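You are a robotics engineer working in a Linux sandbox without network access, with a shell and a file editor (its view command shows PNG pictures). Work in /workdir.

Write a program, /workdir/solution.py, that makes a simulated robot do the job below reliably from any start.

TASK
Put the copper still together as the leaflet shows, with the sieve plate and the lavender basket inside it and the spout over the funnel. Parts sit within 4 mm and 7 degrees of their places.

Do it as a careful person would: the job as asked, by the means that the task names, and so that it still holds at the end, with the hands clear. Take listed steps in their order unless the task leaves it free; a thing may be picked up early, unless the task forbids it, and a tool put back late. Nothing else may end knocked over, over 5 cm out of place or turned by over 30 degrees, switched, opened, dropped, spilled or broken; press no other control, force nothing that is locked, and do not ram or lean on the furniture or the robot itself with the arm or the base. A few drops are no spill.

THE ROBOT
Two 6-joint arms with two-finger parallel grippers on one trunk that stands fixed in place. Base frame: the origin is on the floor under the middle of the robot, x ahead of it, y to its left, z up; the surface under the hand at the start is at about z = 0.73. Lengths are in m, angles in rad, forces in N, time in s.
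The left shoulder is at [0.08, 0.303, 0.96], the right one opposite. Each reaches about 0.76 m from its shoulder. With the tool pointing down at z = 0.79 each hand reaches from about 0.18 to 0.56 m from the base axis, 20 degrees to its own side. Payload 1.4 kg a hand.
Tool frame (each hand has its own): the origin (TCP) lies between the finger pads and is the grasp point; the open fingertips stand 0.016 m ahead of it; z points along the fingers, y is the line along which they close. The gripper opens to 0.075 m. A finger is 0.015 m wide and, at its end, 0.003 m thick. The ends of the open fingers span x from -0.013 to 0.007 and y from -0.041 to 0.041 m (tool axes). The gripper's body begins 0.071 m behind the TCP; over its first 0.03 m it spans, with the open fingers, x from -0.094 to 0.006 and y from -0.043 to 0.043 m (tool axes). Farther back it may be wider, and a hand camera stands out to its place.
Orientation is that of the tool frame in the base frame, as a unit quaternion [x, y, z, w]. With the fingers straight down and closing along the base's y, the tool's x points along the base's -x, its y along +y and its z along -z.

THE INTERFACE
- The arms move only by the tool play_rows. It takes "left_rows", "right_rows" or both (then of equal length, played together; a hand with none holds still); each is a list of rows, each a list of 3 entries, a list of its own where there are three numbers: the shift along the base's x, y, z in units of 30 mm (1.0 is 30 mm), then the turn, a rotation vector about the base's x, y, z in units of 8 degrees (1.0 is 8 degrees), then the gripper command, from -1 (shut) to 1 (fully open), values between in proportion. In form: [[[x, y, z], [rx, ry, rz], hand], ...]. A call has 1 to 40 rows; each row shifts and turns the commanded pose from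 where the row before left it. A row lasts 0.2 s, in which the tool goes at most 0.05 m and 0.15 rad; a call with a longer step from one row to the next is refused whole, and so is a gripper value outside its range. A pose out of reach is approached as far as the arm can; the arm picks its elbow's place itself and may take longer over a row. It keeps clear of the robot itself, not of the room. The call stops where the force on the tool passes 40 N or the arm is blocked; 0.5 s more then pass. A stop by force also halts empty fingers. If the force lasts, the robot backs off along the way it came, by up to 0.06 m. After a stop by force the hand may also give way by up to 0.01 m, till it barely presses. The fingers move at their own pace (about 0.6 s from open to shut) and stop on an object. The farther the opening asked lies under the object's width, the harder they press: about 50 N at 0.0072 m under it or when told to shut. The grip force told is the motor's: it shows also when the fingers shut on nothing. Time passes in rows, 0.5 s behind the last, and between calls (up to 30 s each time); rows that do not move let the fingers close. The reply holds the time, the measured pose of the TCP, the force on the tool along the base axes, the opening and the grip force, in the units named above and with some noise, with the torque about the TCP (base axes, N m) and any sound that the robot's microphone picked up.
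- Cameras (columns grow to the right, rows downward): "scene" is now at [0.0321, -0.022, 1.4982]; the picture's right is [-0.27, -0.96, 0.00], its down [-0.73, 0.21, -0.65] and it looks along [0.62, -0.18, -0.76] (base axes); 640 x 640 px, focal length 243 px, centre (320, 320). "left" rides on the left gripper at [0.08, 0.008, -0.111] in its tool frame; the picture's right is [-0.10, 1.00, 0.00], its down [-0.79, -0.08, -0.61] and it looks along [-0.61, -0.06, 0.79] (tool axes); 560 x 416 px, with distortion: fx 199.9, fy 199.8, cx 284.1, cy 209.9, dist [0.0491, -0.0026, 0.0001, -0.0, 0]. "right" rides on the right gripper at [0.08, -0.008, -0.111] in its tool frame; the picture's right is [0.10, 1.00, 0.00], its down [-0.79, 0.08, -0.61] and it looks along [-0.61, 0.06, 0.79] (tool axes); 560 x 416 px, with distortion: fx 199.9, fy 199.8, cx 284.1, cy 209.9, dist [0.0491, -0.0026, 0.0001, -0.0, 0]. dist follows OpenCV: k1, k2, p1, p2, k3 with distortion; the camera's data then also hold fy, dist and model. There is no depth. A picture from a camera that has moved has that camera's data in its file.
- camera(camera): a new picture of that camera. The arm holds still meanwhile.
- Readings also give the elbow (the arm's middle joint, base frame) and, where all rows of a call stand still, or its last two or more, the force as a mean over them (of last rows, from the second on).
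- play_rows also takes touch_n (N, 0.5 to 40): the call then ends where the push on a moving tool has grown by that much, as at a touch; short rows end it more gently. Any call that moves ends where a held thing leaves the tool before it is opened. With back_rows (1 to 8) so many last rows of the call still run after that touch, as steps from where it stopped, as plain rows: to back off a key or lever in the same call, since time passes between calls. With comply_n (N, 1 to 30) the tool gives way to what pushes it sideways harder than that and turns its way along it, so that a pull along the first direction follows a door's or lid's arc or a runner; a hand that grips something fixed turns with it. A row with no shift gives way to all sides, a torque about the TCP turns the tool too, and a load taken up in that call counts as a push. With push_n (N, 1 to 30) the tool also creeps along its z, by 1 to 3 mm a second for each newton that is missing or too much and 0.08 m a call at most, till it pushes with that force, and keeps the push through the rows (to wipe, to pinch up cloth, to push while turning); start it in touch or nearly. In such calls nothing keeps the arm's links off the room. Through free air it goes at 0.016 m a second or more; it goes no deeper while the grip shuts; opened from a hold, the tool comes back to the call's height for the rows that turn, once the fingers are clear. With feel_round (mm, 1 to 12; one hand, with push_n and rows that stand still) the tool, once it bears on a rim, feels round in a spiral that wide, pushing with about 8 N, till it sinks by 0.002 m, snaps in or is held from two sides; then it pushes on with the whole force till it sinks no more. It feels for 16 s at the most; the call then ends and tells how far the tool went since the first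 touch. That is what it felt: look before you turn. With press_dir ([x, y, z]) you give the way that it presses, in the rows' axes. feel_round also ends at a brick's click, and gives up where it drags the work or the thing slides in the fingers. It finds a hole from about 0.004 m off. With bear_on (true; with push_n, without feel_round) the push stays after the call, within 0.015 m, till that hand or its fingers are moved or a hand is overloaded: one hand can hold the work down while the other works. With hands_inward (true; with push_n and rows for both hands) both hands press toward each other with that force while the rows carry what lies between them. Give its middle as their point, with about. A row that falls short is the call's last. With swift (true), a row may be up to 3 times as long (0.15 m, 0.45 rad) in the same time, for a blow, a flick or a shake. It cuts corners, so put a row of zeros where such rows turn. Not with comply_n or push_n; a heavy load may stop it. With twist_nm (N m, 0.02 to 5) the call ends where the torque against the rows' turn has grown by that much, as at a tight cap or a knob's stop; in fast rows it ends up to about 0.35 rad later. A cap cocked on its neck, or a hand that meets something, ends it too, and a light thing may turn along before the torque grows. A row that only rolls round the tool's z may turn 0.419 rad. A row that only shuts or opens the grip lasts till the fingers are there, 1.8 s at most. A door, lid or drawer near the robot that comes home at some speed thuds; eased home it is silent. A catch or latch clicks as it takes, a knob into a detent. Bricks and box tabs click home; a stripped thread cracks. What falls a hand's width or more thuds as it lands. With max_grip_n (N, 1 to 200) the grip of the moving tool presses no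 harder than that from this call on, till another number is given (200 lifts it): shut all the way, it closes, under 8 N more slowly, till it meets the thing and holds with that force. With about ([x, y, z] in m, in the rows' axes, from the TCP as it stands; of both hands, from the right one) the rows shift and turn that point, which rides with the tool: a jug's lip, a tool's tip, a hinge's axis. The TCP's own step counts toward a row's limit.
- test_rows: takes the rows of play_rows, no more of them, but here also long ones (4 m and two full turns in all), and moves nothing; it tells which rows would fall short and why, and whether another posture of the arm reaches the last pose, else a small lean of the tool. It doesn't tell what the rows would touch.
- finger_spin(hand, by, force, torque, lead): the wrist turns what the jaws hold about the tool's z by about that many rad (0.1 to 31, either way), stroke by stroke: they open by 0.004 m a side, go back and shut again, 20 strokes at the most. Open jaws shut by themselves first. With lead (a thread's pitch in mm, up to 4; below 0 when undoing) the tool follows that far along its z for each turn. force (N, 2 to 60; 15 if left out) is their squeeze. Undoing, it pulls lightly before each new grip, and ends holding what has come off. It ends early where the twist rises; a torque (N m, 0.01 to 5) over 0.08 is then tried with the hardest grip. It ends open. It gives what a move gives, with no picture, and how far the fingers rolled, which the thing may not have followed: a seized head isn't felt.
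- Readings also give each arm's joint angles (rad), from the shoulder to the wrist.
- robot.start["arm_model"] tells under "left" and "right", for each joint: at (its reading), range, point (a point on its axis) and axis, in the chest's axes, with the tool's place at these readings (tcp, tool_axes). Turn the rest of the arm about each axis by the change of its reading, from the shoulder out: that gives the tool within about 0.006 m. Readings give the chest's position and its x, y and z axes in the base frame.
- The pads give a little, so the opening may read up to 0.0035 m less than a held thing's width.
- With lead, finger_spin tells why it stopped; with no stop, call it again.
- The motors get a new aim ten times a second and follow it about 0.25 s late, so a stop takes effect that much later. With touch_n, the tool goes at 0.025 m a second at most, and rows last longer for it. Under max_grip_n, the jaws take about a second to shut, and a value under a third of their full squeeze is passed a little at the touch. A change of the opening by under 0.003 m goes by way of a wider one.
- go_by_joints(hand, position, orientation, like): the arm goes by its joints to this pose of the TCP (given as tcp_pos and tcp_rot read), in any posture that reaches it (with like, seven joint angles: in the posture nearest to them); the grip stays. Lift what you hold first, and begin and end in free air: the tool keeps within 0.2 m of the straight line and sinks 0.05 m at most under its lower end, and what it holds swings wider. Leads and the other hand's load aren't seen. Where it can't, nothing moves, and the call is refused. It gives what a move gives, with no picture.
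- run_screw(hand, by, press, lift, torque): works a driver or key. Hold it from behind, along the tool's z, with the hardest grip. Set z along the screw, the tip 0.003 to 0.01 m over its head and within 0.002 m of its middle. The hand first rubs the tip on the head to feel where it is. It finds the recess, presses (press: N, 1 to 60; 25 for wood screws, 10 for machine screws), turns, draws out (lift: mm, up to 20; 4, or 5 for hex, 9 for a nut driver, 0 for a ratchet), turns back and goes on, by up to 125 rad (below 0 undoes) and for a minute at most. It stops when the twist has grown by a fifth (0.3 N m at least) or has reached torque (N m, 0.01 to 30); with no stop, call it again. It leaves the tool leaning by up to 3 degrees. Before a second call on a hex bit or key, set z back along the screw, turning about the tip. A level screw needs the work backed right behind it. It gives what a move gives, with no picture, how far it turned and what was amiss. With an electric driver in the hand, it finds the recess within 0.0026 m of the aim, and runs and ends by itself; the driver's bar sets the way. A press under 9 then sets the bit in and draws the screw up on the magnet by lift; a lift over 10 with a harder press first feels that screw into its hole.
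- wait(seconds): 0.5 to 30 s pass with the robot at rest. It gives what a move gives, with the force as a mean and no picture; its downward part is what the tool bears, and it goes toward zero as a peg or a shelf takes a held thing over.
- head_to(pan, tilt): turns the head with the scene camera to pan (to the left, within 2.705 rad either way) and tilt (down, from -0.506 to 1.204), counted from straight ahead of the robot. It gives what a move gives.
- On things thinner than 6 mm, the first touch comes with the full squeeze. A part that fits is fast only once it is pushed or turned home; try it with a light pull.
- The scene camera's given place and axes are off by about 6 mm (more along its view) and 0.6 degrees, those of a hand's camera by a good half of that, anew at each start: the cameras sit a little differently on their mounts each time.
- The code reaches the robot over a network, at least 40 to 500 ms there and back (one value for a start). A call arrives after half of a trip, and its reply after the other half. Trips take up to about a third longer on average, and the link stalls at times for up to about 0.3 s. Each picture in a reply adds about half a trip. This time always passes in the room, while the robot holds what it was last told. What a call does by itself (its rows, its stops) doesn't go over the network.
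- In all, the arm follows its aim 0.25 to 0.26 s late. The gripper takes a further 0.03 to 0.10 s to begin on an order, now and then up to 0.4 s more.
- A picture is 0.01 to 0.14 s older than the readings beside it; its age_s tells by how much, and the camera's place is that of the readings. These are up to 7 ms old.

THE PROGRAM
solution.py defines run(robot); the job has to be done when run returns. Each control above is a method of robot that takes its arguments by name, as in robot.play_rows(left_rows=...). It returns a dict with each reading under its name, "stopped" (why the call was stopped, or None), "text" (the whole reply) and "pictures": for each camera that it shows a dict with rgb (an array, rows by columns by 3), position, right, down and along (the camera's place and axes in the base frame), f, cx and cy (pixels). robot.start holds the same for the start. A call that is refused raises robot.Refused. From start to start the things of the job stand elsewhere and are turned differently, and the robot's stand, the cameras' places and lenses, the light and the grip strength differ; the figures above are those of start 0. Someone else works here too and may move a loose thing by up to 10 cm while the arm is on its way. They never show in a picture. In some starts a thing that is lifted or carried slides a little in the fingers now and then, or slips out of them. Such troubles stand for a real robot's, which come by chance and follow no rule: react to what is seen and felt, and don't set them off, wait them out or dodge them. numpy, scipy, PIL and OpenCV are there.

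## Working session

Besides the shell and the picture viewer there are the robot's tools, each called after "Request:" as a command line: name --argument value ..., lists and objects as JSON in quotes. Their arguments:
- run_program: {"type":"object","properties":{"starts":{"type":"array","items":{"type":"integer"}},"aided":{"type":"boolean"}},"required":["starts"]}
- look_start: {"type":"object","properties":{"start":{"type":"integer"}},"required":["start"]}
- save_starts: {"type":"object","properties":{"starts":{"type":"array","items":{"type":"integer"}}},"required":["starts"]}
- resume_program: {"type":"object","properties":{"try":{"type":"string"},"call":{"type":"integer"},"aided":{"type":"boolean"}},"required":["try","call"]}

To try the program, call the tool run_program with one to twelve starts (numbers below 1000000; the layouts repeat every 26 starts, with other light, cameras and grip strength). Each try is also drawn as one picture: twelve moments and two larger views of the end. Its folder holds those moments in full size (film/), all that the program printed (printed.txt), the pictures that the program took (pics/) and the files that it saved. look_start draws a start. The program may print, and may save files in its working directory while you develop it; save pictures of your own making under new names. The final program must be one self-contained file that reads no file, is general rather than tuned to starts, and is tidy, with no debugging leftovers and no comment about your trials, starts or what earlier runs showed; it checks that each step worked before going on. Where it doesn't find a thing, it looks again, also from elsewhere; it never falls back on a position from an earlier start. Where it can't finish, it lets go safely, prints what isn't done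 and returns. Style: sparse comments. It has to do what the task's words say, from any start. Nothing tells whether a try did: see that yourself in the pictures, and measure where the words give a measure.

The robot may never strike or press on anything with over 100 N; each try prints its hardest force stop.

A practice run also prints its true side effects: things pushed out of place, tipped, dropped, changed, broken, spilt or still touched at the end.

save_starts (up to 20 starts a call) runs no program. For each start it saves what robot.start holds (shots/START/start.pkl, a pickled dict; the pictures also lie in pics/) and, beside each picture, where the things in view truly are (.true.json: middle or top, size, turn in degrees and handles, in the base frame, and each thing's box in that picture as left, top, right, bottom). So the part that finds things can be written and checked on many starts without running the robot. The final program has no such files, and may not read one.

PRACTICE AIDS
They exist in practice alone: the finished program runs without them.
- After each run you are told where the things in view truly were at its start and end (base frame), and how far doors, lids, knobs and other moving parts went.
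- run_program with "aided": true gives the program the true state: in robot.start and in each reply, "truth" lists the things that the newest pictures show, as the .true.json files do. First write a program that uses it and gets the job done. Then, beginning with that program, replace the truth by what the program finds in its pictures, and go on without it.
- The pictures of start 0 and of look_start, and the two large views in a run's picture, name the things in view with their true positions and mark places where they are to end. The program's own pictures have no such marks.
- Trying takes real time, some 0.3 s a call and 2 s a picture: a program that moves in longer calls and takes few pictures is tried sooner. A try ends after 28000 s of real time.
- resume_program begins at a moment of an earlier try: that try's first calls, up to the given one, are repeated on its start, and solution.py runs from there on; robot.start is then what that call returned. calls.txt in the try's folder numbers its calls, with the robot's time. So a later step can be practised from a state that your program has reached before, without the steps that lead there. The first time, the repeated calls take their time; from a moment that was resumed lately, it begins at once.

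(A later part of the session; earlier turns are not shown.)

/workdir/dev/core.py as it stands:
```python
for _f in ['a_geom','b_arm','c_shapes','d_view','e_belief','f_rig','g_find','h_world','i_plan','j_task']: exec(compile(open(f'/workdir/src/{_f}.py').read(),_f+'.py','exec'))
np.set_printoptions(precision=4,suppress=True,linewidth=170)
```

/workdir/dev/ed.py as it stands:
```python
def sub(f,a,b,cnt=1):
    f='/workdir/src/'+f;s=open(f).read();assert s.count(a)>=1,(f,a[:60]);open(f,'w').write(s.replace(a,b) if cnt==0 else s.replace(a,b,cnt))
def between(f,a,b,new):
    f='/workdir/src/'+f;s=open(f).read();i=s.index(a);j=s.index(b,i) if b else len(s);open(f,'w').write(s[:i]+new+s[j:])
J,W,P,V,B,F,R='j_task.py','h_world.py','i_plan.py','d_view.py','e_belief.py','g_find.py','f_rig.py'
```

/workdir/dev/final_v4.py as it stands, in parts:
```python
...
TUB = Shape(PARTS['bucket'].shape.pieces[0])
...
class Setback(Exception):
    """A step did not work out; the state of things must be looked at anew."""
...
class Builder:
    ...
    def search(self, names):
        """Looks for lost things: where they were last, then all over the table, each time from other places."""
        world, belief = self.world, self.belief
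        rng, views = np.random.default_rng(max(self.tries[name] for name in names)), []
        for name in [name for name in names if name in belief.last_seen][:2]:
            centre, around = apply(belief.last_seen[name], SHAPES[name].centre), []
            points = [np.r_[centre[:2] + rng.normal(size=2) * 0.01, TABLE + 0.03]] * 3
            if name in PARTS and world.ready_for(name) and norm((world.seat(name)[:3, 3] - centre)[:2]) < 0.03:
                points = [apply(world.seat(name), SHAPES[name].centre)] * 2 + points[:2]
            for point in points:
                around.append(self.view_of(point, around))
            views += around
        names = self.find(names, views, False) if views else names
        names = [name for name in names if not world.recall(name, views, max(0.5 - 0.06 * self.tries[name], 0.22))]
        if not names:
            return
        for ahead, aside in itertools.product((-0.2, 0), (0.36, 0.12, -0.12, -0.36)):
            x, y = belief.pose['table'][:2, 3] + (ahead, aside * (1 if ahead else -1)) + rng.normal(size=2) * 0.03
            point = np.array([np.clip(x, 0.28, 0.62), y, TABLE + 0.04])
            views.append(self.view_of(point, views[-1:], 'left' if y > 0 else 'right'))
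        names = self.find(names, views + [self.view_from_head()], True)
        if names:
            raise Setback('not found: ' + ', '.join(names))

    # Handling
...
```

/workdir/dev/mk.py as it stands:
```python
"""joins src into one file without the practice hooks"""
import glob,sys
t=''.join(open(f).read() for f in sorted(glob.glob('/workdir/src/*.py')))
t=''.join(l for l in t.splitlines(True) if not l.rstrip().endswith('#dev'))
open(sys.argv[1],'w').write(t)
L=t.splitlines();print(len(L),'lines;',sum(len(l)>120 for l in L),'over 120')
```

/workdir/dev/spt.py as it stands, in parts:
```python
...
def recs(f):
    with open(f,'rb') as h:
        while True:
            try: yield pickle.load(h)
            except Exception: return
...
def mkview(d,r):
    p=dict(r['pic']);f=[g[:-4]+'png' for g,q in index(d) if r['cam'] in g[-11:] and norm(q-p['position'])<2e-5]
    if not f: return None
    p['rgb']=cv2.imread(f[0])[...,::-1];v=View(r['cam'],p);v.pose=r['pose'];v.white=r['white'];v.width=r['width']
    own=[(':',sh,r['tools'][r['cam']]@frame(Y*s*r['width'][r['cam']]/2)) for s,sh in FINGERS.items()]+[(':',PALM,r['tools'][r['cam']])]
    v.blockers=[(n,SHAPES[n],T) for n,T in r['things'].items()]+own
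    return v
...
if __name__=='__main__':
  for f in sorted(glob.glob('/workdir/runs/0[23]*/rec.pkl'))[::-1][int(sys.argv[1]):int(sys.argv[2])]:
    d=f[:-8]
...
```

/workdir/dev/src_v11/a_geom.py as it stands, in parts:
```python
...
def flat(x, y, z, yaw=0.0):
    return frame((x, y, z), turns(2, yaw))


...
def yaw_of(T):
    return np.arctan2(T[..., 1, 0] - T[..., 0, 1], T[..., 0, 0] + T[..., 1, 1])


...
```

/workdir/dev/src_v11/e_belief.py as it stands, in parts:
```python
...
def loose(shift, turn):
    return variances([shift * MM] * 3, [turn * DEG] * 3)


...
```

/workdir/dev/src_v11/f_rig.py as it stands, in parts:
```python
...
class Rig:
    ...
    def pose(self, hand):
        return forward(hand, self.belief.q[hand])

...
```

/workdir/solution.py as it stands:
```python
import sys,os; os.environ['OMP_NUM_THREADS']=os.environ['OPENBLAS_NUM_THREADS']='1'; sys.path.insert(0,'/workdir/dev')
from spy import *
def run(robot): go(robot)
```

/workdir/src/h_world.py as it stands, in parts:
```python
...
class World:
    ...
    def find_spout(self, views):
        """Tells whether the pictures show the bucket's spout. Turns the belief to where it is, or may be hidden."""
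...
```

```bash
cd /workdir/dev; export OMP_NUM_THREADS=1 OPENBLAS_NUM_THREADS=1; for d in ../runs/037_* ../runs/038_*; do echo $d $(stat -c %y $d/solution.py | cut -c12-19) $(stat -c %y $d/pics/000_scene.png | cut -c12-19) $(stat -c %y $d/printed.txt | cut -c12-19); done; cat > spt2.py <<'E'
from spt import *
for f in sorted(glob.glob('/workdir/runs/0[23]*/rec.pkl'))[::-1][int(sys.argv[1]):int(sys.argv[2])]:
    d=f[:-8];rs=[r for r in recs(f) if r['name']=='bucket' and r['tag'] in('inspect','left') and 'bucket' in r['things'] and r['cam']!='scene']
    groups=[]
    for r in rs:
        if groups and r['n']-groups[-1][-1]['n']<4: groups[-1].append(r)
        else: groups.append([r])
    for g in groups[-2:]:
        T=g[-1]['things']['bucket'];o=''
        for a in (0,90,180,-35):
            vs=[v for v in (mkview(d,r) for r in g) if v]
            w=World();w.belief.put('bucket',T@flat(0,0,0,a*DEG),loose(1,1));ok=w.find_spout(vs)
            o+=' | %4d -> %4.0f %s %5.1f'%(a,yaw_of(inv(T)@w.belief.pose['bucket'])/DEG,'T' if ok else 'f',w.log['spout'][0])
        print(d[-11:],g[0]['n'],len(g),'z%2.0f'%((T[2,3]-TABLE)*1e3),o,flush=True)
E
(timeout 80 python spt2.py 0 7 > /tmp/s1.txt 2>&1 &); timeout 80 python spt2.py 7 14 > /tmp/s2.txt 2>&1; sleep 3; cat /tmp/s1.txt /tmp/s2.txt | cut -c1-150; uptime
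```

```text
../runs/037_start100 11:57:16 00:00:00 12:26:47
../runs/037_start102 11:57:16 00:00:00 12:29:11
../runs/037_start103 11:57:40 00:00:00 12:28:50
../runs/037_start104 11:57:40 00:00:00 12:22:59
../runs/037_start105 11:58:05 00:00:00 12:27:33
../runs/037_start95 11:57:16 00:00:00 13:12:39
../runs/037_start96 11:58:12 00:00:00 12:26:22
../runs/037_start97 11:57:40 00:00:00 12:31:09
../runs/037_start98 11:57:41 00:00:00 12:24:32
../runs/037_start99 11:57:15 00:00:00 12:38:36
../runs/038_start99 13:20:06 00:00:00 13:41:11
038_start99 235 1 z16  |    0 ->    0 T   6.6 |   90 ->    1 T   9.2 |  180 ->    2 T   9.5 |  -35 ->    3 T   8.8
038_start99 269 2 z72  |    0 ->    0 T  23.7 |   90 ->   -1 T  23.0 |  180 ->   -0 T  23.7 |  -35 ->   -1 T  21.2
036_start92 250 1 z16  |    0 ->    0 T  11.7 |   90 ->    1 T  10.4 |  180 ->   -0 T  11.7 |  -35 ->    1 T  10.8
036_start92 306 2 z72  |    0 ->    0 T   7.5 |   90 ->    1 T   8.6 |  180 ->   -0 T   7.5 |  -35 ->    1 T   8.1
036_start89 287 1 z16  |    0 ->    0 T  11.8 |   90 ->    1 T  11.5 |  180 ->   -0 T  11.8 |  -35 ->    1 T  11.6
036_start89 323 2 z72  |    0 ->    0 T   9.1 |   90 ->    1 T   9.8 |  180 ->   -0 T   9.1 |  -35 ->    1 T  10.0
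036_start87 307 1 z16  |    0 ->    0 f   0.1 |   90 ->   90 f  -2.3 |  180 ->    2 f   0.1 |  -35 ->   -1 f   0.3
036_start87 386 2 z72  |    0 ->    0 T  12.6 |   90 ->   -1 T  12.5 |  180 ->   -0 T  12.6 |  -35 ->   -1 T  12.8
36_start101 297 1 z15  |    0 ->    0 f   3.4 |   90 ->   90 f  -1.8 |  180 ->   -0 f   3.4 |  -35 ->   -1 f   3.7
36_start101 329 2 z72  |    0 ->    0 T   5.4 |   90 ->   -1 T   5.3 |  180 ->   -0 T   5.4 |  -35 ->   -1 T   5.6
030_start74 257 1 z16  |    0 ->    0 f   2.8 |   90 ->   90 f  -1.4 |  180 ->   -0 f   2.8 |  -35 ->   -1 f   2.9
030_start74 288 2 z72  |    0 ->    0 T  14.3 |   90 ->   -1 T  17.0 |  180 ->   -2 T  15.5 |  -35 ->   -1 T  17.6
030_start73 222 1 z16  |    0 ->    0 T   9.2 |   90 ->   -1 T  10.0 |  180 ->   -2 T   9.8 |  -35 ->   -1 T  10.4
030_start73 253 2 z72  |    0 ->    0 T  26.5 |   90 ->   -1 T  23.8 |  180 ->   -0 T  26.5 |  -35 ->   -1 T  22.7
030_start72 221 1 z-0  |    0 ->    0 f   1.8 |   90 ->   90 f  -1.2 |  180 ->   -2 f   2.7 |  -35 ->   -1 f   2.2
030_start72 256 2 z71  |    0 ->    0 T  11.4 |   90 ->   -1 T  13.2 |  180 ->   -0 T  11.4 |  -35 ->   -1 T  13.2
030_start71 434 1 z-0  |    0 ->    0 f   3.7 |   90 ->   90 f  -3.1 |  180 ->   -0 f   3.7 |  -35 ->    1 f   3.7
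030_start71 466 2 z72  |    0 ->    0 T   7.6 |   90 ->   -1 T   5.7 |  180 ->   -0 T   7.6 |  -35 ->    1 T   7.1
030_start64 570 4 z28  |    0 ->    0 T  16.3 |   90 ->   -1 T  19.8 |  180 ->   -2 T  19.1 |  -35 ->   -1 T  19.8
030_start64 622 2 z72  |    0 ->    0 T  18.3 |   90 ->   -1 T  19.9 |  180 ->   -0 T  18.3 |  -35 ->   -1 T  18.4
030_start63 303 1 z16  |    0 ->    0 T  11.6 |   90 ->   -1 T  11.0 |  180 ->   -0 T  11.6 |  -35 ->   -1 T  10.6
030_start63 333 2 z71  |    0 ->    0 T   7.4 |   90 ->    1 T   8.2 |  180 ->   -0 T   7.4 |  -35 ->    1 T   8.3
030_start61 285 1 z16  |    0 ->    0 f   1.7 |   90 ->   90 f  -2.8 |  180 ->   -0 f   1.7 |  -35 ->    1 f   1.8
030_start61 316 2 z72  |    0 ->    0 T  14.2 |   90 ->   -1 T  13.1 |  180 ->   -0 T  14.2 |  -35 ->    1 T  13.2
030_start60 262 3 z-0  |    0 ->    0 T  26.0 |   90 ->    1 T  32.9 |  180 ->    2 T  29.5 |  -35 ->    1 T  30.3
030_start60 298 2 z72  |    0 ->    0 T  11.6 |   90 ->    1 T  11.3 |  180 ->   -0 T  11.6 |  -35 ->    1 T  12.3
 13:43:36 up 20:49,  0 users,  load average: 0.71, 0.32, 0.32
```

```bash
cd /workdir/dev; python - <<'E'
from ed import *
sub(J,'''        if names:
            raise Setback('not found: ''','''        if names:
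            self.tries['vain searches'] += 2
            raise Setback('not found: ''')
E
python mk.py /workdir/solution.py; cp /workdir/solution.py final_v5.py; rm -rf src_v12; cp -r ../src src_v12; diff final_v4.py final_v5.py; cd /tmp && python -c "
import importlib.util as u
s=u.spec_from_file_location('s','/workdir/solution.py');m=u.module_from_spec(s);s.loader.exec_module(m);print(m.SPOUT.centre,m.TUB.radius)"
```

```text
2711 lines; 0 over 120
507c507
< TUB = Shape(PARTS['bucket'].shape.pieces[0])
---
> TUB, SPOUT = (Shape(SHAPES['bucket'].pieces[k]) for k in (0, 2))
1232a1233
> SPOUT_SEEN = 4.0  # by how many edges the spout must do better than that
1355a1357,1375
>     def find_spout(self, views):
>         """Tells whether the pictures show the bucket's spout. Turns the belief to where it is, or may be hidden."""
>         T = self.belief.pose['bucket']
>         for view in views:
>             view.blockers = [entry for entry in view.blockers if entry[0] != 'bucket'] + [('bucket', TUB, T)]
> 
>         def evidence(U):
>             outlines = [o.search(3) for o in (Outline(view, SPOUT, U) for view in views) if len(o)]
>             return sum((o.support(blur=1.2) - SURE) * o.weight.sum() for o in outlines)
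> 
>         believed = evidence(T)
>         if believed < SPOUT_SEEN:
>             options = T @ frame(R=spins(150))
>             values = np.array([evidence(U) for U in options])
>             if values.max() > SPOUT_SEEN or believed < -SPOUT_SEEN:
>                 self.belief.pose['bucket'], believed = options[values.argmax()], values.max()
>                 self.belief.loosen('bucket', loose(0.5, 2))
>         return believed >= SPOUT_SEEN
> 
2331a2352,2353
>         if name == 'bucket' and name in belief.pose:
>             self.check_spout(list(views), hand)
2338a2361,2365
>     def check_spout(self, views, hand):
>         """The bucket looks alike all round and fits on its pillar four ways: only the spout tells which is right."""
>         while not self.world.find_spout(views) and len(views) < 7:
>             views.append(self.view_of(apply(self.belief.pose['bucket'], SPOUT.centre), views, hand))
> 
2370a2398
>             self.tries['vain searches'] += 2
[0.04716824 0.         0.01660152] 0.04219705149024928
```

Request:
run_program --starts '[106,107,108,109,110,111,112,113,114,115]'

```text
start 106: the program ran to its end; ended at 1093 s after 625 calls; force stops 0; side effects: none; picture: runs/039_start106/film.png
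truly, at the start (base frame, m): still base middle [0.462, -0.161, 0.741], turned -89.0 degrees; spirit burner middle [0.355, 0.092, 0.758], turned -150.0 degrees; stove ring middle [0.352, 0.264, 0.754], turned 59.0 degrees; copper boiler middle [0.539, 0.29, 0.765], turned 81.0 degrees; sieve plate middle [0.298, 0.036, 0.755], turned 27.0 degrees; copper column middle [0.602, -0.031, 0.756], turned 115.0 degrees; lavender basket middle [0.36, -0.175, 0.749], turned 139.0 degrees; onion helmet middle [0.489, 0.062, 0.766], turned -95.0 degrees; square pillar middle [0.33, -0.39, 0.773], turned -90.0 degrees; blue receiving flask middle [0.323, -0.273, 0.754], turned 104.0 degrees; cooling bucket middle [0.404, -0.506, 0.781], turned 93.0 degrees; cooling coil middle [0.592, -0.334, 0.775], turned -87.0 degrees; swan neck middle [0.547, -0.46, 0.782], turned -90.0 degrees; thermometer middle [0.29, -0.352, 0.745], turned -3.0 degrees; cooler board middle [0.435, -0.46, 0.766], turned -90.0 degrees; boiler board middle [0.401, 0.122, 0.736], turned -95.0 degrees
truly, at the end (base frame, m): still base middle [0.462, -0.161, 0.741], turned -89.0 degrees; spirit burner middle [0.461, -0.077, 0.762], turned 8.0 degrees; stove ring middle [0.462, -0.076, 0.77], turned 30.0 degrees; copper boiler middle [0.462, -0.077, 0.823], turned 36.0 degrees; copper column middle [0.462, -0.075, 0.876], turned 99.0 degrees; onion helmet middle [0.462, -0.075, 0.922], turned -115.0 degrees; square pillar middle [0.463, -0.196, 0.773], turned -89.0 degrees; blue receiving flask middle [0.464, -0.258, 0.764], turned 120.0 degrees; porcelain funnel middle [0.465, -0.258, 0.791], turned 59.0 degrees; cooling bucket middle [0.464, -0.213, 0.837], turned -89.0 degrees; cooling coil middle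 [0.464, -0.195, 0.855], turned -126.0 degrees; swan neck middle [0.463, -0.134, 0.93], turned -89.0 degrees; thermometer middle [0.463, -0.074, 0.977], turned 103.0 degrees; cooler board middle [0.435, -0.46, 0.766], turned -90.0 degrees; boiler board middle [0.401, 0.121, 0.736], turned -95.0 degrees
The still is assembled.

start 107: the program ran to its end; ended at 1420 s after 864 calls; force stops 0; side effects: none; picture: runs/039_start107/film.png
truly, at the start (base frame, m): still base middle [0.455, -0.068, 0.741], turned -5.0 degrees; spirit burner middle [0.611, 0.26, 0.745], turned -83.0 degrees; stove ring middle [0.308, 0.45, 0.754], turned -176.0 degrees; copper boiler middle [0.639, 0.45, 0.765], turned -94.0 degrees; sieve plate middle [0.346, 0.069, 0.743], turned 0.0 degrees; copper column middle [0.274, 0.12, 0.756], turned 60.0 degrees; lavender basket middle [0.6, 0.05, 0.749], turned -150.0 degrees; onion helmet middle [0.556, 0.122, 0.758], turned -171.0 degrees; square pillar middle [0.33, -0.19, 0.773], turned -90.0 degrees; blue receiving flask middle [0.627, -0.27, 0.747], turned -94.0 degrees; porcelain funnel middle [0.33, -0.25, 0.749], turned -90.0 degrees; cooling bucket middle [0.449, -0.305, 0.781], turned -112.0 degrees; cooling coil middle [0.304, -0.394, 0.775], turned 9.0 degrees; swan neck middle [0.547, -0.26, 0.782], turned -90.0 degrees; thermometer middle [0.37, -0.413, 0.745], turned 150.0 degrees; cooler board middle [0.435, -0.26, 0.766], turned -90.0 degrees
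truly, at the end (base frame, m): still base middle [0.455, -0.068, 0.741], turned -5.0 degrees; spirit burner middle [0.37, -0.06, 0.762], turned -55.0 degrees; stove ring middle [0.37, -0.061, 0.77], turned 87.0 degrees; copper boiler middle [0.37, -0.06, 0.823], turned -159.0 degrees; copper column middle [0.371, -0.06, 0.876], turned 19.0 degrees; onion helmet middle [0.371, -0.06, 0.922], turned 152.0 degrees; square pillar middle [0.49, -0.071, 0.773], turned -5.0 degrees; blue receiving flask middle [0.552, -0.076, 0.764], turned -99.0 degrees; porcelain funnel middle [0.554, -0.075, 0.791], turned -112.0 degrees; cooling bucket middle [0.508, -0.072, 0.837], turned -5.0 degrees; cooling coil middle [0.491, -0.071, 0.855], turned 123.0 degrees; swan neck middle [0.43, -0.065, 0.93], turned -5.0 degrees; thermometer middle [0.37, -0.061, 0.977], turned -162.0 degrees; boiler board middle [0.435, 0.31, 0.736], turned -90.0 degrees; cooler board middle [0.435, -0.261, 0.766], turned -90.0 degrees
The still is assembled.

start 108: the program ran to its end; ended at 961 s after 629 calls; force stops 0; side effects: none; picture: runs/039_start108/film.png
truly, at the start (base frame, m): still base middle [0.474, -0.093, 0.741], turned -26.0 degrees; spirit burner middle [0.346, 0.217, 0.758], turned 6.0 degrees; stove ring middle [0.516, 0.304, 0.754], turned 50.0 degrees; copper boiler middle [0.621, 0.29, 0.768], turned 36.0 degrees; sieve plate middle [0.352, 0.307, 0.743], turned -147.0 degrees; copper column middle [0.48, 0.108, 0.764], turned -90.0 degrees; lavender basket middle [0.465, 0.196, 0.761], turned 75.0 degrees; onion helmet middle [0.577, 0.108, 0.766], turned -90.0 degrees; square pillar middle [0.381, -0.338, 0.773], turned -92.0 degrees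; blue receiving flask middle [0.356, -0.56, 0.754], turned -163.0 degrees; porcelain funnel middle [0.581, -0.258, 0.745], turned -158.0 degrees; cooling bucket middle [0.455, -0.472, 0.781], turned -126.0 degrees; cooling coil middle [0.445, -0.263, 0.769], turned 0.0 degrees; swan neck middle [0.595, -0.417, 0.782], turned -92.0 degrees; thermometer middle [0.334, -0.245, 0.745], turned -117.0 degrees; cooler board middle [0.483, -0.413, 0.766], turned -92.0 degrees
truly, at the end (base frame, m): still base middle [0.475, -0.093, 0.741], turned -26.0 degrees; spirit burner middle [0.397, -0.056, 0.762], turned -141.0 degrees; stove ring middle [0.397, -0.056, 0.77], turned 10.0 degrees; copper boiler middle [0.398, -0.057, 0.823], turned -27.0 degrees; copper column middle [0.397, -0.057, 0.876], turned -108.0 degrees; onion helmet middle [0.398, -0.058, 0.922], turned -115.0 degrees; square pillar middle [0.506, -0.108, 0.773], turned -26.0 degrees; blue receiving flask middle [0.562, -0.135, 0.764], turned -103.0 degrees; porcelain funnel middle [0.563, -0.135, 0.791], turned -168.0 degrees; cooling bucket middle [0.523, -0.116, 0.837], turned -26.0 degrees; cooling coil middle [0.508, -0.108, 0.855], turned 21.0 degrees; swan neck middle [0.452, -0.082, 0.93], turned -25.0 degrees; thermometer middle [0.398, -0.057, 0.977], turned -91.0 degrees; cooler board middle [0.483, -0.413, 0.766], turned -92.0 degrees; boiler board middle [0.485, 0.16, 0.736], turned -90.0 degrees
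Setback: the burner is not where it was
The still is assembled.

start 109: the program ran to its end; ended at 1245 s after 689 calls; force stops 0; side effects: none; picture: runs/039_start109/film.png
truly, at the start (base frame, m): still base middle [0.515, -0.225, 0.741], turned -90.0 degrees; spirit burner middle [0.474, 0.001, 0.756], turned -108.0 degrees; stove ring middle [0.355, 0.203, 0.754], turned -116.0 degrees; copper boiler middle [0.564, 0.104, 0.773], turned -91.0 degrees; sieve plate middle [0.489, 0.134, 0.755], turned -170.0 degrees; copper column middle [0.662, 0.208, 0.756], turned -131.0 degrees; lavender basket middle [0.612, -0.025, 0.761], turned -156.0 degrees; onion helmet middle [0.447, 0.221, 0.758], turned 82.0 degrees; square pillar middle [0.376, -0.44, 0.773], turned -90.0 degrees; blue receiving flask middle [0.472, -0.646, 0.754], turned 140.0 degrees; porcelain funnel middle [0.658, -0.215, 0.745], turned 31.0 degrees; cooling bucket middle [0.375, -0.242, 0.765], turned 172.0 degrees; cooling coil middle [0.446, -0.454, 0.785], turned -111.0 degrees; swan neck middle [0.594, -0.509, 0.782], turned -90.0 degrees; thermometer middle [0.367, -0.319, 0.745], turned -38.0 degrees; cooler board middle [0.482, -0.51, 0.766], turned -90.0 degrees
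truly, at the end (base frame, m): still base middle [0.515, -0.225, 0.741], turned -90.0 degrees; spirit burner middle [0.515, -0.141, 0.762], turned 171.0 degrees; stove ring middle [0.516, -0.14, 0.77], turned -161.0 degrees; copper boiler middle [0.517, -0.14, 0.823], turned -113.0 degrees; copper column middle [0.517, -0.14, 0.876], turned -159.0 degrees; lavender basket middle [0.516, -0.141, 0.893], turned -155.0 degrees; onion helmet middle [0.517, -0.139, 0.922], turned 43.0 degrees; square pillar middle [0.516, -0.26, 0.773], turned -90.0 degrees; blue receiving flask middle [0.516, -0.322, 0.764], turned -162.0 degrees; porcelain funnel middle [0.517, -0.322, 0.791], turned 46.0 degrees; cooling bucket middle [0.516, -0.278, 0.837], turned -90.0 degrees; cooling coil middle [0.517, -0.26, 0.855], turned -79.0 degrees; swan neck middle [0.516, -0.198, 0.93], turned -90.0 degrees; thermometer middle [0.516, -0.138, 0.977], turned -30.0 degrees; cooler board middle [0.482, -0.509, 0.766], turned -90.0 degrees; boiler board middle [0.466, 0.049, 0.736], turned -91.0 degrees
The still is assembled.

start 110: the program ran to its end; ended at 989 s after 618 calls; force stops 0; side effects: none; picture: runs/039_start110/film.png
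truly, at the start (base frame, m): still base middle [0.415, -0.125, 0.741], turned -90.0 degrees; spirit burner middle [0.391, 0.127, 0.758], turned 166.0 degrees; stove ring middle [0.308, 0.165, 0.766], turned 167.0 degrees; copper boiler middle [0.587, 0.258, 0.765], turned -67.0 degrees; sieve plate middle [0.314, 0.003, 0.743], turned 119.0 degrees; copper column middle [0.528, -0.026, 0.756], turned 10.0 degrees; lavender basket middle [0.334, 0.287, 0.749], turned -166.0 degrees; onion helmet middle [0.477, 0.108, 0.766], turned -90.0 degrees; square pillar middle [0.28, -0.34, 0.773], turned -90.0 degrees; blue receiving flask middle [0.391, -0.335, 0.77], turned -78.0 degrees; porcelain funnel middle [0.558, -0.488, 0.745], turned 22.0 degrees; cooling bucket middle [0.376, -0.547, 0.767], turned -159.0 degrees; cooling coil middle [0.296, -0.222, 0.769], turned -41.0 degrees; swan neck middle [0.497, -0.41, 0.782], turned -90.0 degrees; thermometer middle [0.23, -0.358, 0.745], turned -56.0 degrees; boiler board middle [0.385, 0.16, 0.736], turned -90.0 degrees
truly, at the end (base frame, m): still base middle [0.415, -0.125, 0.741], turned -90.0 degrees; spirit burner middle [0.414, -0.04, 0.762], turned -97.0 degrees; stove ring middle [0.415, -0.04, 0.77], turned 152.0 degrees; copper boiler middle [0.416, -0.041, 0.823], turned -107.0 degrees; copper column middle [0.417, -0.041, 0.876], turned -43.0 degrees; onion helmet middle [0.416, -0.041, 0.922], turned -112.0 degrees; square pillar middle [0.415, -0.16, 0.773], turned -90.0 degrees; blue receiving flask middle [0.414, -0.222, 0.764], turned -108.0 degrees; porcelain funnel middle [0.416, -0.222, 0.791], turned 52.0 degrees; cooling bucket middle [0.415, -0.178, 0.837], turned -91.0 degrees; cooling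 coil middle [0.417, -0.16, 0.855], turned -34.0 degrees; swan neck middle [0.416, -0.1, 0.93], turned -89.0 degrees; thermometer middle [0.415, -0.04, 0.978], turned 79.0 degrees; cooler board middle [0.385, -0.41, 0.766], turned -90.0 degrees; boiler board middle [0.384, 0.16, 0.736], turned -90.0 degrees
The still is assembled.

start 111: the program ran to its end; ended at 1197 s after 809 calls; force stops 0; side effects: none; picture: runs/039_start111/film.png
truly, at the start (base frame, m): still base middle [0.532, -0.161, 0.741], turned -84.0 degrees; spirit burner middle [0.469, 0.234, 0.758], turned 89.0 degrees; stove ring middle [0.394, 0.292, 0.76], turned 83.0 degrees; copper boiler middle [0.575, 0.197, 0.773], turned -96.0 degrees; sieve plate middle [0.341, -0.012, 0.743], turned -131.0 degrees; copper column middle [0.603, 0.333, 0.756], turned 17.0 degrees; lavender basket middle [0.382, 0.203, 0.761], turned 111.0 degrees; onion helmet middle [0.564, 0.094, 0.766], turned -96.0 degrees; square pillar middle [0.37, -0.37, 0.773], turned -89.0 degrees; blue receiving flask middle [0.357, -0.232, 0.754], turned 94.0 degrees; porcelain funnel middle [0.418, -0.225, 0.745], turned -61.0 degrees; cooling bucket middle [0.446, -0.553, 0.768], turned 120.0 degrees; cooling coil middle [0.335, -0.567, 0.769], turned -3.0 degrees; swan neck middle [0.589, -0.435, 0.782], turned -89.0 degrees; thermometer middle [0.645, -0.265, 0.745], turned 179.0 degrees; cooler board middle [0.477, -0.438, 0.766], turned -89.0 degrees
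truly, at the end (base frame, m): still base middle [0.532, -0.161, 0.741], turned -84.0 degrees; spirit burner middle [0.524, -0.077, 0.762], turned 110.0 degrees; stove ring middle [0.524, -0.078, 0.77], turned -30.0 degrees; copper boiler middle [0.524, -0.078, 0.823], turned -113.0 degrees; copper column middle [0.524, -0.077, 0.876], turned -24.0 degrees; lavender basket middle [0.524, -0.078, 0.893], turned 74.0 degrees; onion helmet middle [0.523, -0.077, 0.922], turned -114.0 degrees; square pillar middle [0.536, -0.196, 0.773], turned -84.0 degrees; blue receiving flask middle [0.544, -0.258, 0.764], turned 85.0 degrees; porcelain funnel middle [0.543, -0.258, 0.791], turned -69.0 degrees; cooling bucket middle [0.539, -0.214, 0.837], turned -84.0 degrees; cooling coil middle [0.538, -0.196, 0.855], turned 48.0 degrees; swan neck middle [0.531, -0.136, 0.93], turned -83.0 degrees; thermometer middle [0.523, -0.077, 0.977], turned -174.0 degrees; cooler board middle [0.477, -0.438, 0.766], turned -89.0 degrees; boiler board middle [0.477, 0.155, 0.736], turned -96.0 degrees
Setback: the helmet slipped out of the fingers
The still is assembled.

start 112: the program ran to its end; ended at 1522 s after 907 calls; force stops 0; side effects: none; picture: runs/039_start112/film.png
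truly, at the start (base frame, m): still base middle [0.541, -0.326, 0.741], turned 76.0 degrees; spirit burner middle [0.41, -0.039, 0.758], turned -66.0 degrees; stove ring middle [0.559, 0.098, 0.754], turned -74.0 degrees; copper boiler middle [0.577, 0.012, 0.773], turned -90.0 degrees; sieve plate middle [0.348, -0.024, 0.755], turned 99.0 degrees; copper column middle [0.715, 0.044, 0.756], turned 95.0 degrees; lavender basket middle [0.44, 0.094, 0.749], turned 75.0 degrees; onion helmet middle [0.354, -0.192, 0.758], turned -74.0 degrees; square pillar middle [0.38, -0.54, 0.773], turned -90.0 degrees; blue receiving flask middle [0.388, -0.297, 0.754], turned -38.0 degrees; porcelain funnel middle [0.324, -0.481, 0.745], turned 27.0 degrees; cooling bucket middle [0.459, -0.645, 0.781], turned -173.0 degrees; cooling coil middle [0.36, -0.408, 0.769], turned -157.0 degrees; swan neck middle [0.597, -0.61, 0.782], turned -90.0 degrees; thermometer middle [0.483, -0.726, 0.745], turned -60.0 degrees; cooler board middle [0.485, -0.61, 0.766], turned -90.0 degrees
truly, at the end (base frame, m): still base middle [0.541, -0.326, 0.741], turned 76.0 degrees; stove ring middle [0.522, -0.409, 0.77], turned -118.0 degrees; copper boiler middle [0.522, -0.41, 0.823], turned -126.0 degrees; copper column middle [0.523, -0.41, 0.876], turned 35.0 degrees; lavender basket middle [0.523, -0.411, 0.893], turned 16.0 degrees; onion helmet middle [0.523, -0.41, 0.922], turned -103.0 degrees; square pillar middle [0.55, -0.292, 0.773], turned -104.0 degrees; blue receiving flask middle [0.565, -0.231, 0.764], turned -29.0 degrees; porcelain funnel middle [0.564, -0.232, 0.791], turned 66.0 degrees; cooling bucket middle [0.555, -0.275, 0.837], turned 76.0 degrees; cooling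 coil middle [0.551, -0.292, 0.855], turned -141.0 degrees; swan neck middle [0.537, -0.352, 0.93], turned 76.0 degrees; thermometer middle [0.524, -0.409, 0.977], turned -19.0 degrees
Setback: the burner slipped out of the fingers
The still is assembled.

start 113: the program ran to its end; ended at 1244 s after 723 calls; force stops 0; side effects: none; picture: runs/039_start113/film.png
truly, at the start (base frame, m): still base middle [0.388, -0.035, 0.741], turned -27.0 degrees; spirit burner middle [0.314, 0.401, 0.742], turned -160.0 degrees; stove ring middle [0.349, 0.231, 0.766], turned -85.0 degrees; copper boiler middle [0.477, 0.312, 0.773], turned -90.0 degrees; sieve plate middle [0.52, 0.149, 0.751], turned 155.0 degrees; copper column middle [0.517, 0.402, 0.756], turned 73.0 degrees; lavender basket middle [0.489, 0.228, 0.761], turned 114.0 degrees; onion helmet middle [0.44, 0.139, 0.76], turned -37.0 degrees; square pillar middle [0.28, -0.24, 0.773], turned -90.0 degrees; blue receiving flask middle [0.366, -0.224, 0.77], turned -87.0 degrees; porcelain funnel middle [0.353, -0.458, 0.745], turned -39.0 degrees; cooling bucket middle [0.289, -0.335, 0.781], turned -7.0 degrees; cooling coil middle [0.417, -0.341, 0.785], turned 12.0 degrees; swan neck middle [0.497, -0.31, 0.782], turned -90.0 degrees; thermometer middle [0.46, -0.433, 0.745], turned 16.0 degrees; cooler board middle [0.385, -0.31, 0.766], turned -90.0 degrees
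truly, at the end (base frame, m): still base middle [0.388, -0.035, 0.741], turned -27.0 degrees; spirit burner middle [0.312, 0.003, 0.762], turned -22.0 degrees; stove ring middle [0.313, 0.003, 0.77], turned -127.0 degrees; copper boiler middle [0.313, 0.003, 0.823], turned -136.0 degrees; copper column middle [0.313, 0.003, 0.876], turned 5.0 degrees; onion helmet middle [0.312, 0.003, 0.922], turned -44.0 degrees; square pillar middle [0.42, -0.05, 0.773], turned -26.0 degrees; blue receiving flask middle [0.475, -0.078, 0.764], turned -85.0 degrees; porcelain funnel middle [0.475, -0.078, 0.791], turned 18.0 degrees; cooling bucket middle [0.436, -0.058, 0.837], turned -26.0 degrees; cooling coil middle [0.421, -0.049, 0.855], turned 55.0 degrees; swan neck middle [0.365, -0.023, 0.93], turned -26.0 degrees; thermometer middle [0.312, 0.003, 0.977], turned 161.0 degrees; boiler board middle [0.385, 0.26, 0.736], turned -90.0 degrees; cooler board middle [0.385, -0.31, 0.766], turned -90.0 degrees
Setback: the right arm was stopped: stopped in row 11 (right hand): the held thing left the tool; the commanded pose is now the measured one
Setback: the flask slipped out of the fingers
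Setback: the stove is not where it was
The still is assembled.

start 114: the program ran to its end; ended at 989 s after 621 calls; force stops 0; side effects: none; picture: runs/039_start114/film.png
truly, at the start (base frame, m): still base middle [0.465, -0.275, 0.741], turned -90.0 degrees; spirit burner middle [0.344, -0.133, 0.746], turned 70.0 degrees; stove ring middle [0.421, 0.157, 0.754], turned 60.0 degrees; copper boiler middle [0.635, 0.164, 0.765], turned -67.0 degrees; sieve plate middle [0.387, 0.013, 0.755], turned 139.0 degrees; copper column middle [0.312, -0.23, 0.756], turned -9.0 degrees; lavender basket middle [0.337, 0.148, 0.749], turned 30.0 degrees; onion helmet middle [0.527, -0.042, 0.766], turned -90.0 degrees; square pillar middle [0.33, -0.49, 0.773], turned -90.0 degrees; blue receiving flask middle [0.34, -0.594, 0.77], turned 175.0 degrees; porcelain funnel middle [0.594, -0.488, 0.745], turned -170.0 degrees; cooling bucket middle [0.342, -0.355, 0.765], turned 115.0 degrees; cooling coil middle [0.587, -0.29, 0.769], turned -111.0 degrees; swan neck middle [0.547, -0.559, 0.782], turned -90.0 degrees; thermometer middle [0.476, -0.454, 0.745], turned 145.0 degrees; boiler board middle [0.435, 0.01, 0.736], turned -90.0 degrees
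truly, at the end (base frame, m): still base middle [0.465, -0.275, 0.741], turned -90.0 degrees; spirit burner middle [0.466, -0.19, 0.762], turned 55.0 degrees; stove ring middle [0.466, -0.19, 0.77], turned 30.0 degrees; copper boiler middle [0.465, -0.191, 0.823], turned -103.0 degrees; copper column middle [0.465, -0.191, 0.876], turned -10.0 degrees; onion helmet middle [0.466, -0.19, 0.922], turned -100.0 degrees; square pillar middle [0.466, -0.31, 0.773], turned -90.0 degrees; blue receiving flask middle [0.466, -0.371, 0.764], turned -148.0 degrees; porcelain funnel middle [0.466, -0.372, 0.791], turned -20.0 degrees; cooling bucket middle [0.466, -0.328, 0.837], turned -90.0 degrees; cooling coil middle [0.466, -0.311, 0.855], turned -157.0 degrees; swan neck middle [0.466, -0.25, 0.93], turned -90.0 degrees; thermometer middle [0.465, -0.19, 0.977], turned 175.0 degrees; cooler board middle [0.435, -0.56, 0.766], turned -90.0 degrees
The still is assembled.

start 115: the program ran to its end; ended at 2248 s after 1135 calls; force stops 0; side effects: none; picture: runs/039_start115/film.png
truly, at the start (base frame, m): still base middle [0.422, 0.018, 0.741], turned 76.0 degrees; spirit burner middle [0.27, 0.181, 0.746], turned -169.0 degrees; stove ring middle [0.231, 0.263, 0.766], turned -133.0 degrees; copper boiler middle [0.427, 0.362, 0.773], turned -90.0 degrees; sieve plate middle [0.222, 0.014, 0.743], turned -29.0 degrees; copper column middle [0.325, 0.452, 0.756], turned -102.0 degrees; lavender basket middle [0.485, 0.441, 0.749], turned -165.0 degrees; onion helmet middle [0.197, 0.125, 0.758], turned 152.0 degrees; square pillar middle [0.246, -0.192, 0.773], turned -92.0 degrees; blue receiving flask middle [0.21, -0.353, 0.77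], turned 97.0 degrees; porcelain funnel middle [0.182, -0.261, 0.745], turned 92.0 degrees; cooling bucket middle [0.363, -0.329, 0.781], turned -177.0 degrees; cooling coil middle [0.306, -0.242, 0.785], turned 134.0 degrees; swan neck middle [0.46, -0.27, 0.782], turned -92.0 degrees; thermometer middle [0.201, -0.103, 0.745], turned 121.0 degrees; boiler board middle [0.335, 0.31, 0.736], turned -90.0 degrees
truly, at the end (base frame, m): still base middle [0.422, 0.018, 0.741], turned 76.0 degrees; spirit burner middle [0.401, -0.065, 0.762], turned -34.0 degrees; stove ring middle [0.401, -0.064, 0.77], turned 40.0 degrees; copper boiler middle [0.401, -0.065, 0.823], turned -149.0 degrees; copper column middle [0.401, -0.065, 0.876], turned 169.0 degrees; onion helmet middle [0.401, -0.064, 0.922], turned 82.0 degrees; square pillar middle [0.431, 0.052, 0.773], turned -104.0 degrees; blue receiving flask middle [0.447, 0.113, 0.764], turned -112.0 degrees; porcelain funnel middle [0.447, 0.114, 0.791], turned -75.0 degrees; cooling bucket middle [0.435, 0.069, 0.837], turned 76.0 degrees; cooling coil middle [0.431, 0.053, 0.855], turned 134.0 degrees; swan neck middle [0.413, -0.012, 0.918], turned 80.0 degrees; thermometer middle [0.54, -0.055, 0.739], turned 74.0 degrees; boiler board middle [0.335, 0.31, 0.736], turned -90.0 degrees; cooler board middle [0.348, -0.266, 0.766], turned -92.0 degrees
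Setback: no way to take the funnel
Setback: the right hand cannot get down there
Setback: the right hand cannot get down there
Setback: the thermometer has slid in the fingers
Setback: the seat of the thermometer has moved
Setback: no way to take the thermometer
Setback: the seat of the thermometer has moved
Setback: not found: swan
Setback: no way to take the thermometer
Not done, these are not in place: thermometer
```

```bash
cd /workdir; cmp solution.py dev/final_v5.py && echo same; cat > /tmp/chk.py <<'E'
import numpy as np
D={106:"0.462 -0.161 -89|burner 0.461 -0.077 0.762|stove 0.462 -0.076 0.77|boiler 0.462 -0.077 0.823|column 0.462 -0.075 0.876|helmet 0.462 -0.075 0.922|pillar 0.463 -0.196 0.773 -89|flask 0.464 -0.258 0.764|funnel 0.465 -0.258 0.791|bucket 0.464 -0.213 0.837 -89|coil 0.464 -0.195 0.855|swan 0.463 -0.134 0.93 -89|thermometer 0.463 -0.074 0.977",
107:"0.455 -0.068 -5|burner 0.37 -0.06 0.762|stove 0.37 -0.061 0.77|boiler 0.37 -0.06 0.823|column 0.371 -0.06 0.876|helmet 0.371 -0.06 0.922|pillar 0.49 -0.071 0.773 -5|flask 0.552 -0.076 0.764|funnel 0.554 -0.075 0.791|bucket 0.508 -0.072 0.837 -5|coil 0.491 -0.071 0.855|swan 0.43 -0.065 0.93 -5|thermometer 0.37 -0.061 0.977",
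108:"0.475 -0.093 -26|burner 0.397 -0.056 0.762|stove 0.397 -0.056 0.77|boiler 0.398 -0.057 0.823|column 0.397 -0.057 0.876|helmet 0.398 -0.058 0.922|pillar 0.506 -0.108 0.773 -26|flask 0.562 -0.135 0.764|funnel 0.563 -0.135 0.791|bucket 0.523 -0.116 0.837 -26|coil 0.508 -0.108 0.855|swan 0.452 -0.082 0.93 -25|thermometer 0.398 -0.057 0.977",
109:"0.515 -0.225 -90|burner 0.515 -0.141 0.762|stove 0.516 -0.14 0.77|boiler 0.517 -0.14 0.823|column 0.517 -0.14 0.876|basket 0.516 -0.141 0.893|helmet 0.517 -0.139 0.922|pillar 0.516 -0.26 0.773 -90|flask 0.516 -0.322 0.764|funnel 0.517 -0.322 0.791|bucket 0.516 -0.278 0.837 -90|coil 0.517 -0.26 0.855|swan 0.516 -0.198 0.93 -90|thermometer 0.516 -0.138 0.977",
110:"0.415 -0.125 -90|burner 0.414 -0.04 0.762|stove 0.415 -0.04 0.77|boiler 0.416 -0.041 0.823|column 0.417 -0.041 0.876|helmet 0.416 -0.041 0.922|pillar 0.415 -0.16 0.773 -90|flask 0.414 -0.222 0.764|funnel 0.416 -0.222 0.791|bucket 0.415 -0.178 0.837 -91|coil 0.417 -0.16 0.855|swan 0.416 -0.1 0.93 -89|thermometer 0.415 -0.04 0.978",
111:"0.532 -0.161 -84|burner 0.524 -0.077 0.762|stove 0.524 -0.078 0.77|boiler 0.524 -0.078 0.823|column 0.524 -0.077 0.876|basket 0.524 -0.078 0.893|helmet 0.523 -0.077 0.922|pillar 0.536 -0.196 0.773 -84|flask 0.544 -0.258 0.764|funnel 0.543 -0.258 0.791|bucket 0.539 -0.214 0.837 -84|coil 0.538 -0.196 0.855|swan 0.531 -0.136 0.93 -83|thermometer 0.523 -0.077 0.977",
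112:"0.541 -0.326 76|stove 0.522 -0.409 0.77|boiler 0.522 -0.41 0.823|column 0.523 -0.41 0.876|basket 0.523 -0.411 0.893|helmet 0.523 -0.41 0.922|pillar 0.55 -0.292 0.773 -104|flask 0.565 -0.231 0.764|funnel 0.564 -0.232 0.791|bucket 0.555 -0.275 0.837 76|coil 0.551 -0.292 0.855|swan 0.537 -0.352 0.93 76|thermometer 0.524 -0.409 0.977",
113:"0.388 -0.035 -27|burner 0.312 0.003 0.762|stove 0.313 0.003 0.77|boiler 0.313 0.003 0.823|column 0.313 0.003 0.876|helmet 0.312 0.003 0.922|pillar 0.42 -0.05 0.773 -26|flask 0.475 -0.078 0.764|funnel 0.475 -0.078 0.791|bucket 0.436 -0.058 0.837 -26|coil 0.421 -0.049 0.855|swan 0.365 -0.023 0.93 -26|thermometer 0.312 0.003 0.977",
114:"0.465 -0.275 -90|burner 0.466 -0.19 0.762|stove 0.466 -0.19 0.77|boiler 0.465 -0.191 0.823|column 0.465 -0.191 0.876|helmet 0.466 -0.19 0.922|pillar 0.466 -0.31 0.773 -90|flask 0.466 -0.371 0.764|funnel 0.466 -0.372 0.791|bucket 0.466 -0.328 0.837 -90|coil 0.466 -0.311 0.855|swan 0.466 -0.25 0.93 -90|thermometer 0.465 -0.19 0.977"}
O=dict(burner=(-85,762),stove=(-85,770),boiler=(-85,823),column=(-85,876),basket=(-85,893),helmet=(-85,922),thermometer=(-85,977),pillar=(35,773),coil=(35,855),flask=(97,764),funnel=(97,791),bucket=(53.5,837),swan=(-25.5,930))
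for s,t in D.items():
    b,*ps=t.split('|');x,y,a=map(float,b.split());u=np.array([np.cos(np.radians(a)),np.sin(np.radians(a))]);E={};Y=[]
    for p in ps:
        n,*v=p.split();v=list(map(float,v));E[n]=np.linalg.norm(np.r_[(np.array(v[:2])-(x,y))*1e3-O[n][0]*u,v[2]*1e3-O[n][1]])
        if len(v)>3: per=90 if n=='pillar' else 360;Y.append(abs((v[3]-a+per/2)%per-per/2))
    n=max(E,key=E.get);print(s,'worst',n,round(E[n],1),'mm; yaw',max(Y))
E
python /tmp/chk.py; ls runs/039_start115/pics/*.png | wc -l;  ls runs/039_start115/pics/*.png | sed 's/.*\///' | sort -n | tail -130 | tr '\n' ' '
```

```text
same
106 worst thermometer 3.2 mm; yaw 0.0
107 worst funnel 2.8 mm; yaw 0.0
108 worst helmet 2.3 mm; yaw 1.0
109 worst helmet 2.2 mm; yaw 0.0
110 worst column 2.2 mm; yaw 1.0
111 worst coil 2.3 mm; yaw 1.0
112 worst thermometer 3.6 mm; yaw 0.0
113 worst coil 2.6 mm; yaw 1.0
114 worst flask 1.4 mm; yaw 0.0
341
827_left.png 829_left.png 832_left.png 845_left.png 847_left.png 849_left.png 851_left.png 854_left.png 859_left.png 866_left.png 867_left.png 869_left.png 872_left.png 875_left.png 883_left.png 887_left.png 889_left.png 892_right.png 895_right.png 900_right.png 904_right.png 910_right.png 912_right.png 915_right.png 918_right.png 926_right.png 930_right.png 932_right.png 935_left.png 938_left.png 941_left.png 946_left.png 951_left.png 953_left.png 956_left.png 966_left.png 968_left.png 970_left.png 972_left.png 974_left.png 976_left.png 979_left.png 981_left.png 984_right.png 986_right.png 988_right.png 990_right.png 993_left.png 995_left.png 997_scene.png 999_left.png 1001_left.png 1003_left.png 1005_scene.png 1006_scene.png 1007_scene.png 1009_left.png 1011_left.png 1013_left.png 1015_left.png 1017_left.png 1019_left.png 1021_left.png 1023_left.png 1026_right.png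 1028_right.png 1030_right.png 1033_right.png 1036_left.png 1038_left.png 1040_scene.png 1042_left.png 1044_left.png 1047_left.png 1048_left.png 1053_left.png 1058_left.png 1062_left.png 1064_left.png 1067_left.png 1070_left.png 1079_left.png 1081_left.png 1083_left.png 1086_left.png 1088_left.png 1090_left.png 1092_left.png 1094_left.png 1096_left.png 1098_left.png 1100_left.png 1103_left.png 1107_left.png 1118_left.png 1122_left.png 1124_left.png 1127_left.png 1129_left.png 1131_left.png 1133_left.png 1135_left.png 1137_left.png 1140_right.png 1142_right.png 1144_right.png 1146_right.png 1149_left.png 1151_left.png 1153_scene.png 1155_right.png 1157_right.png 1159_right.png 1161_right.png 1163_right.png 1165_right.png 1167_right.png 1170_left.png 1172_left.png 1175_right.png 1177_right.png 1179_right.png 1181_right.png 1185_left.png 1187_left.png 1189_scene.png 1191_right.png 1193_right.png 1195_right.png 1197_right.png 
```

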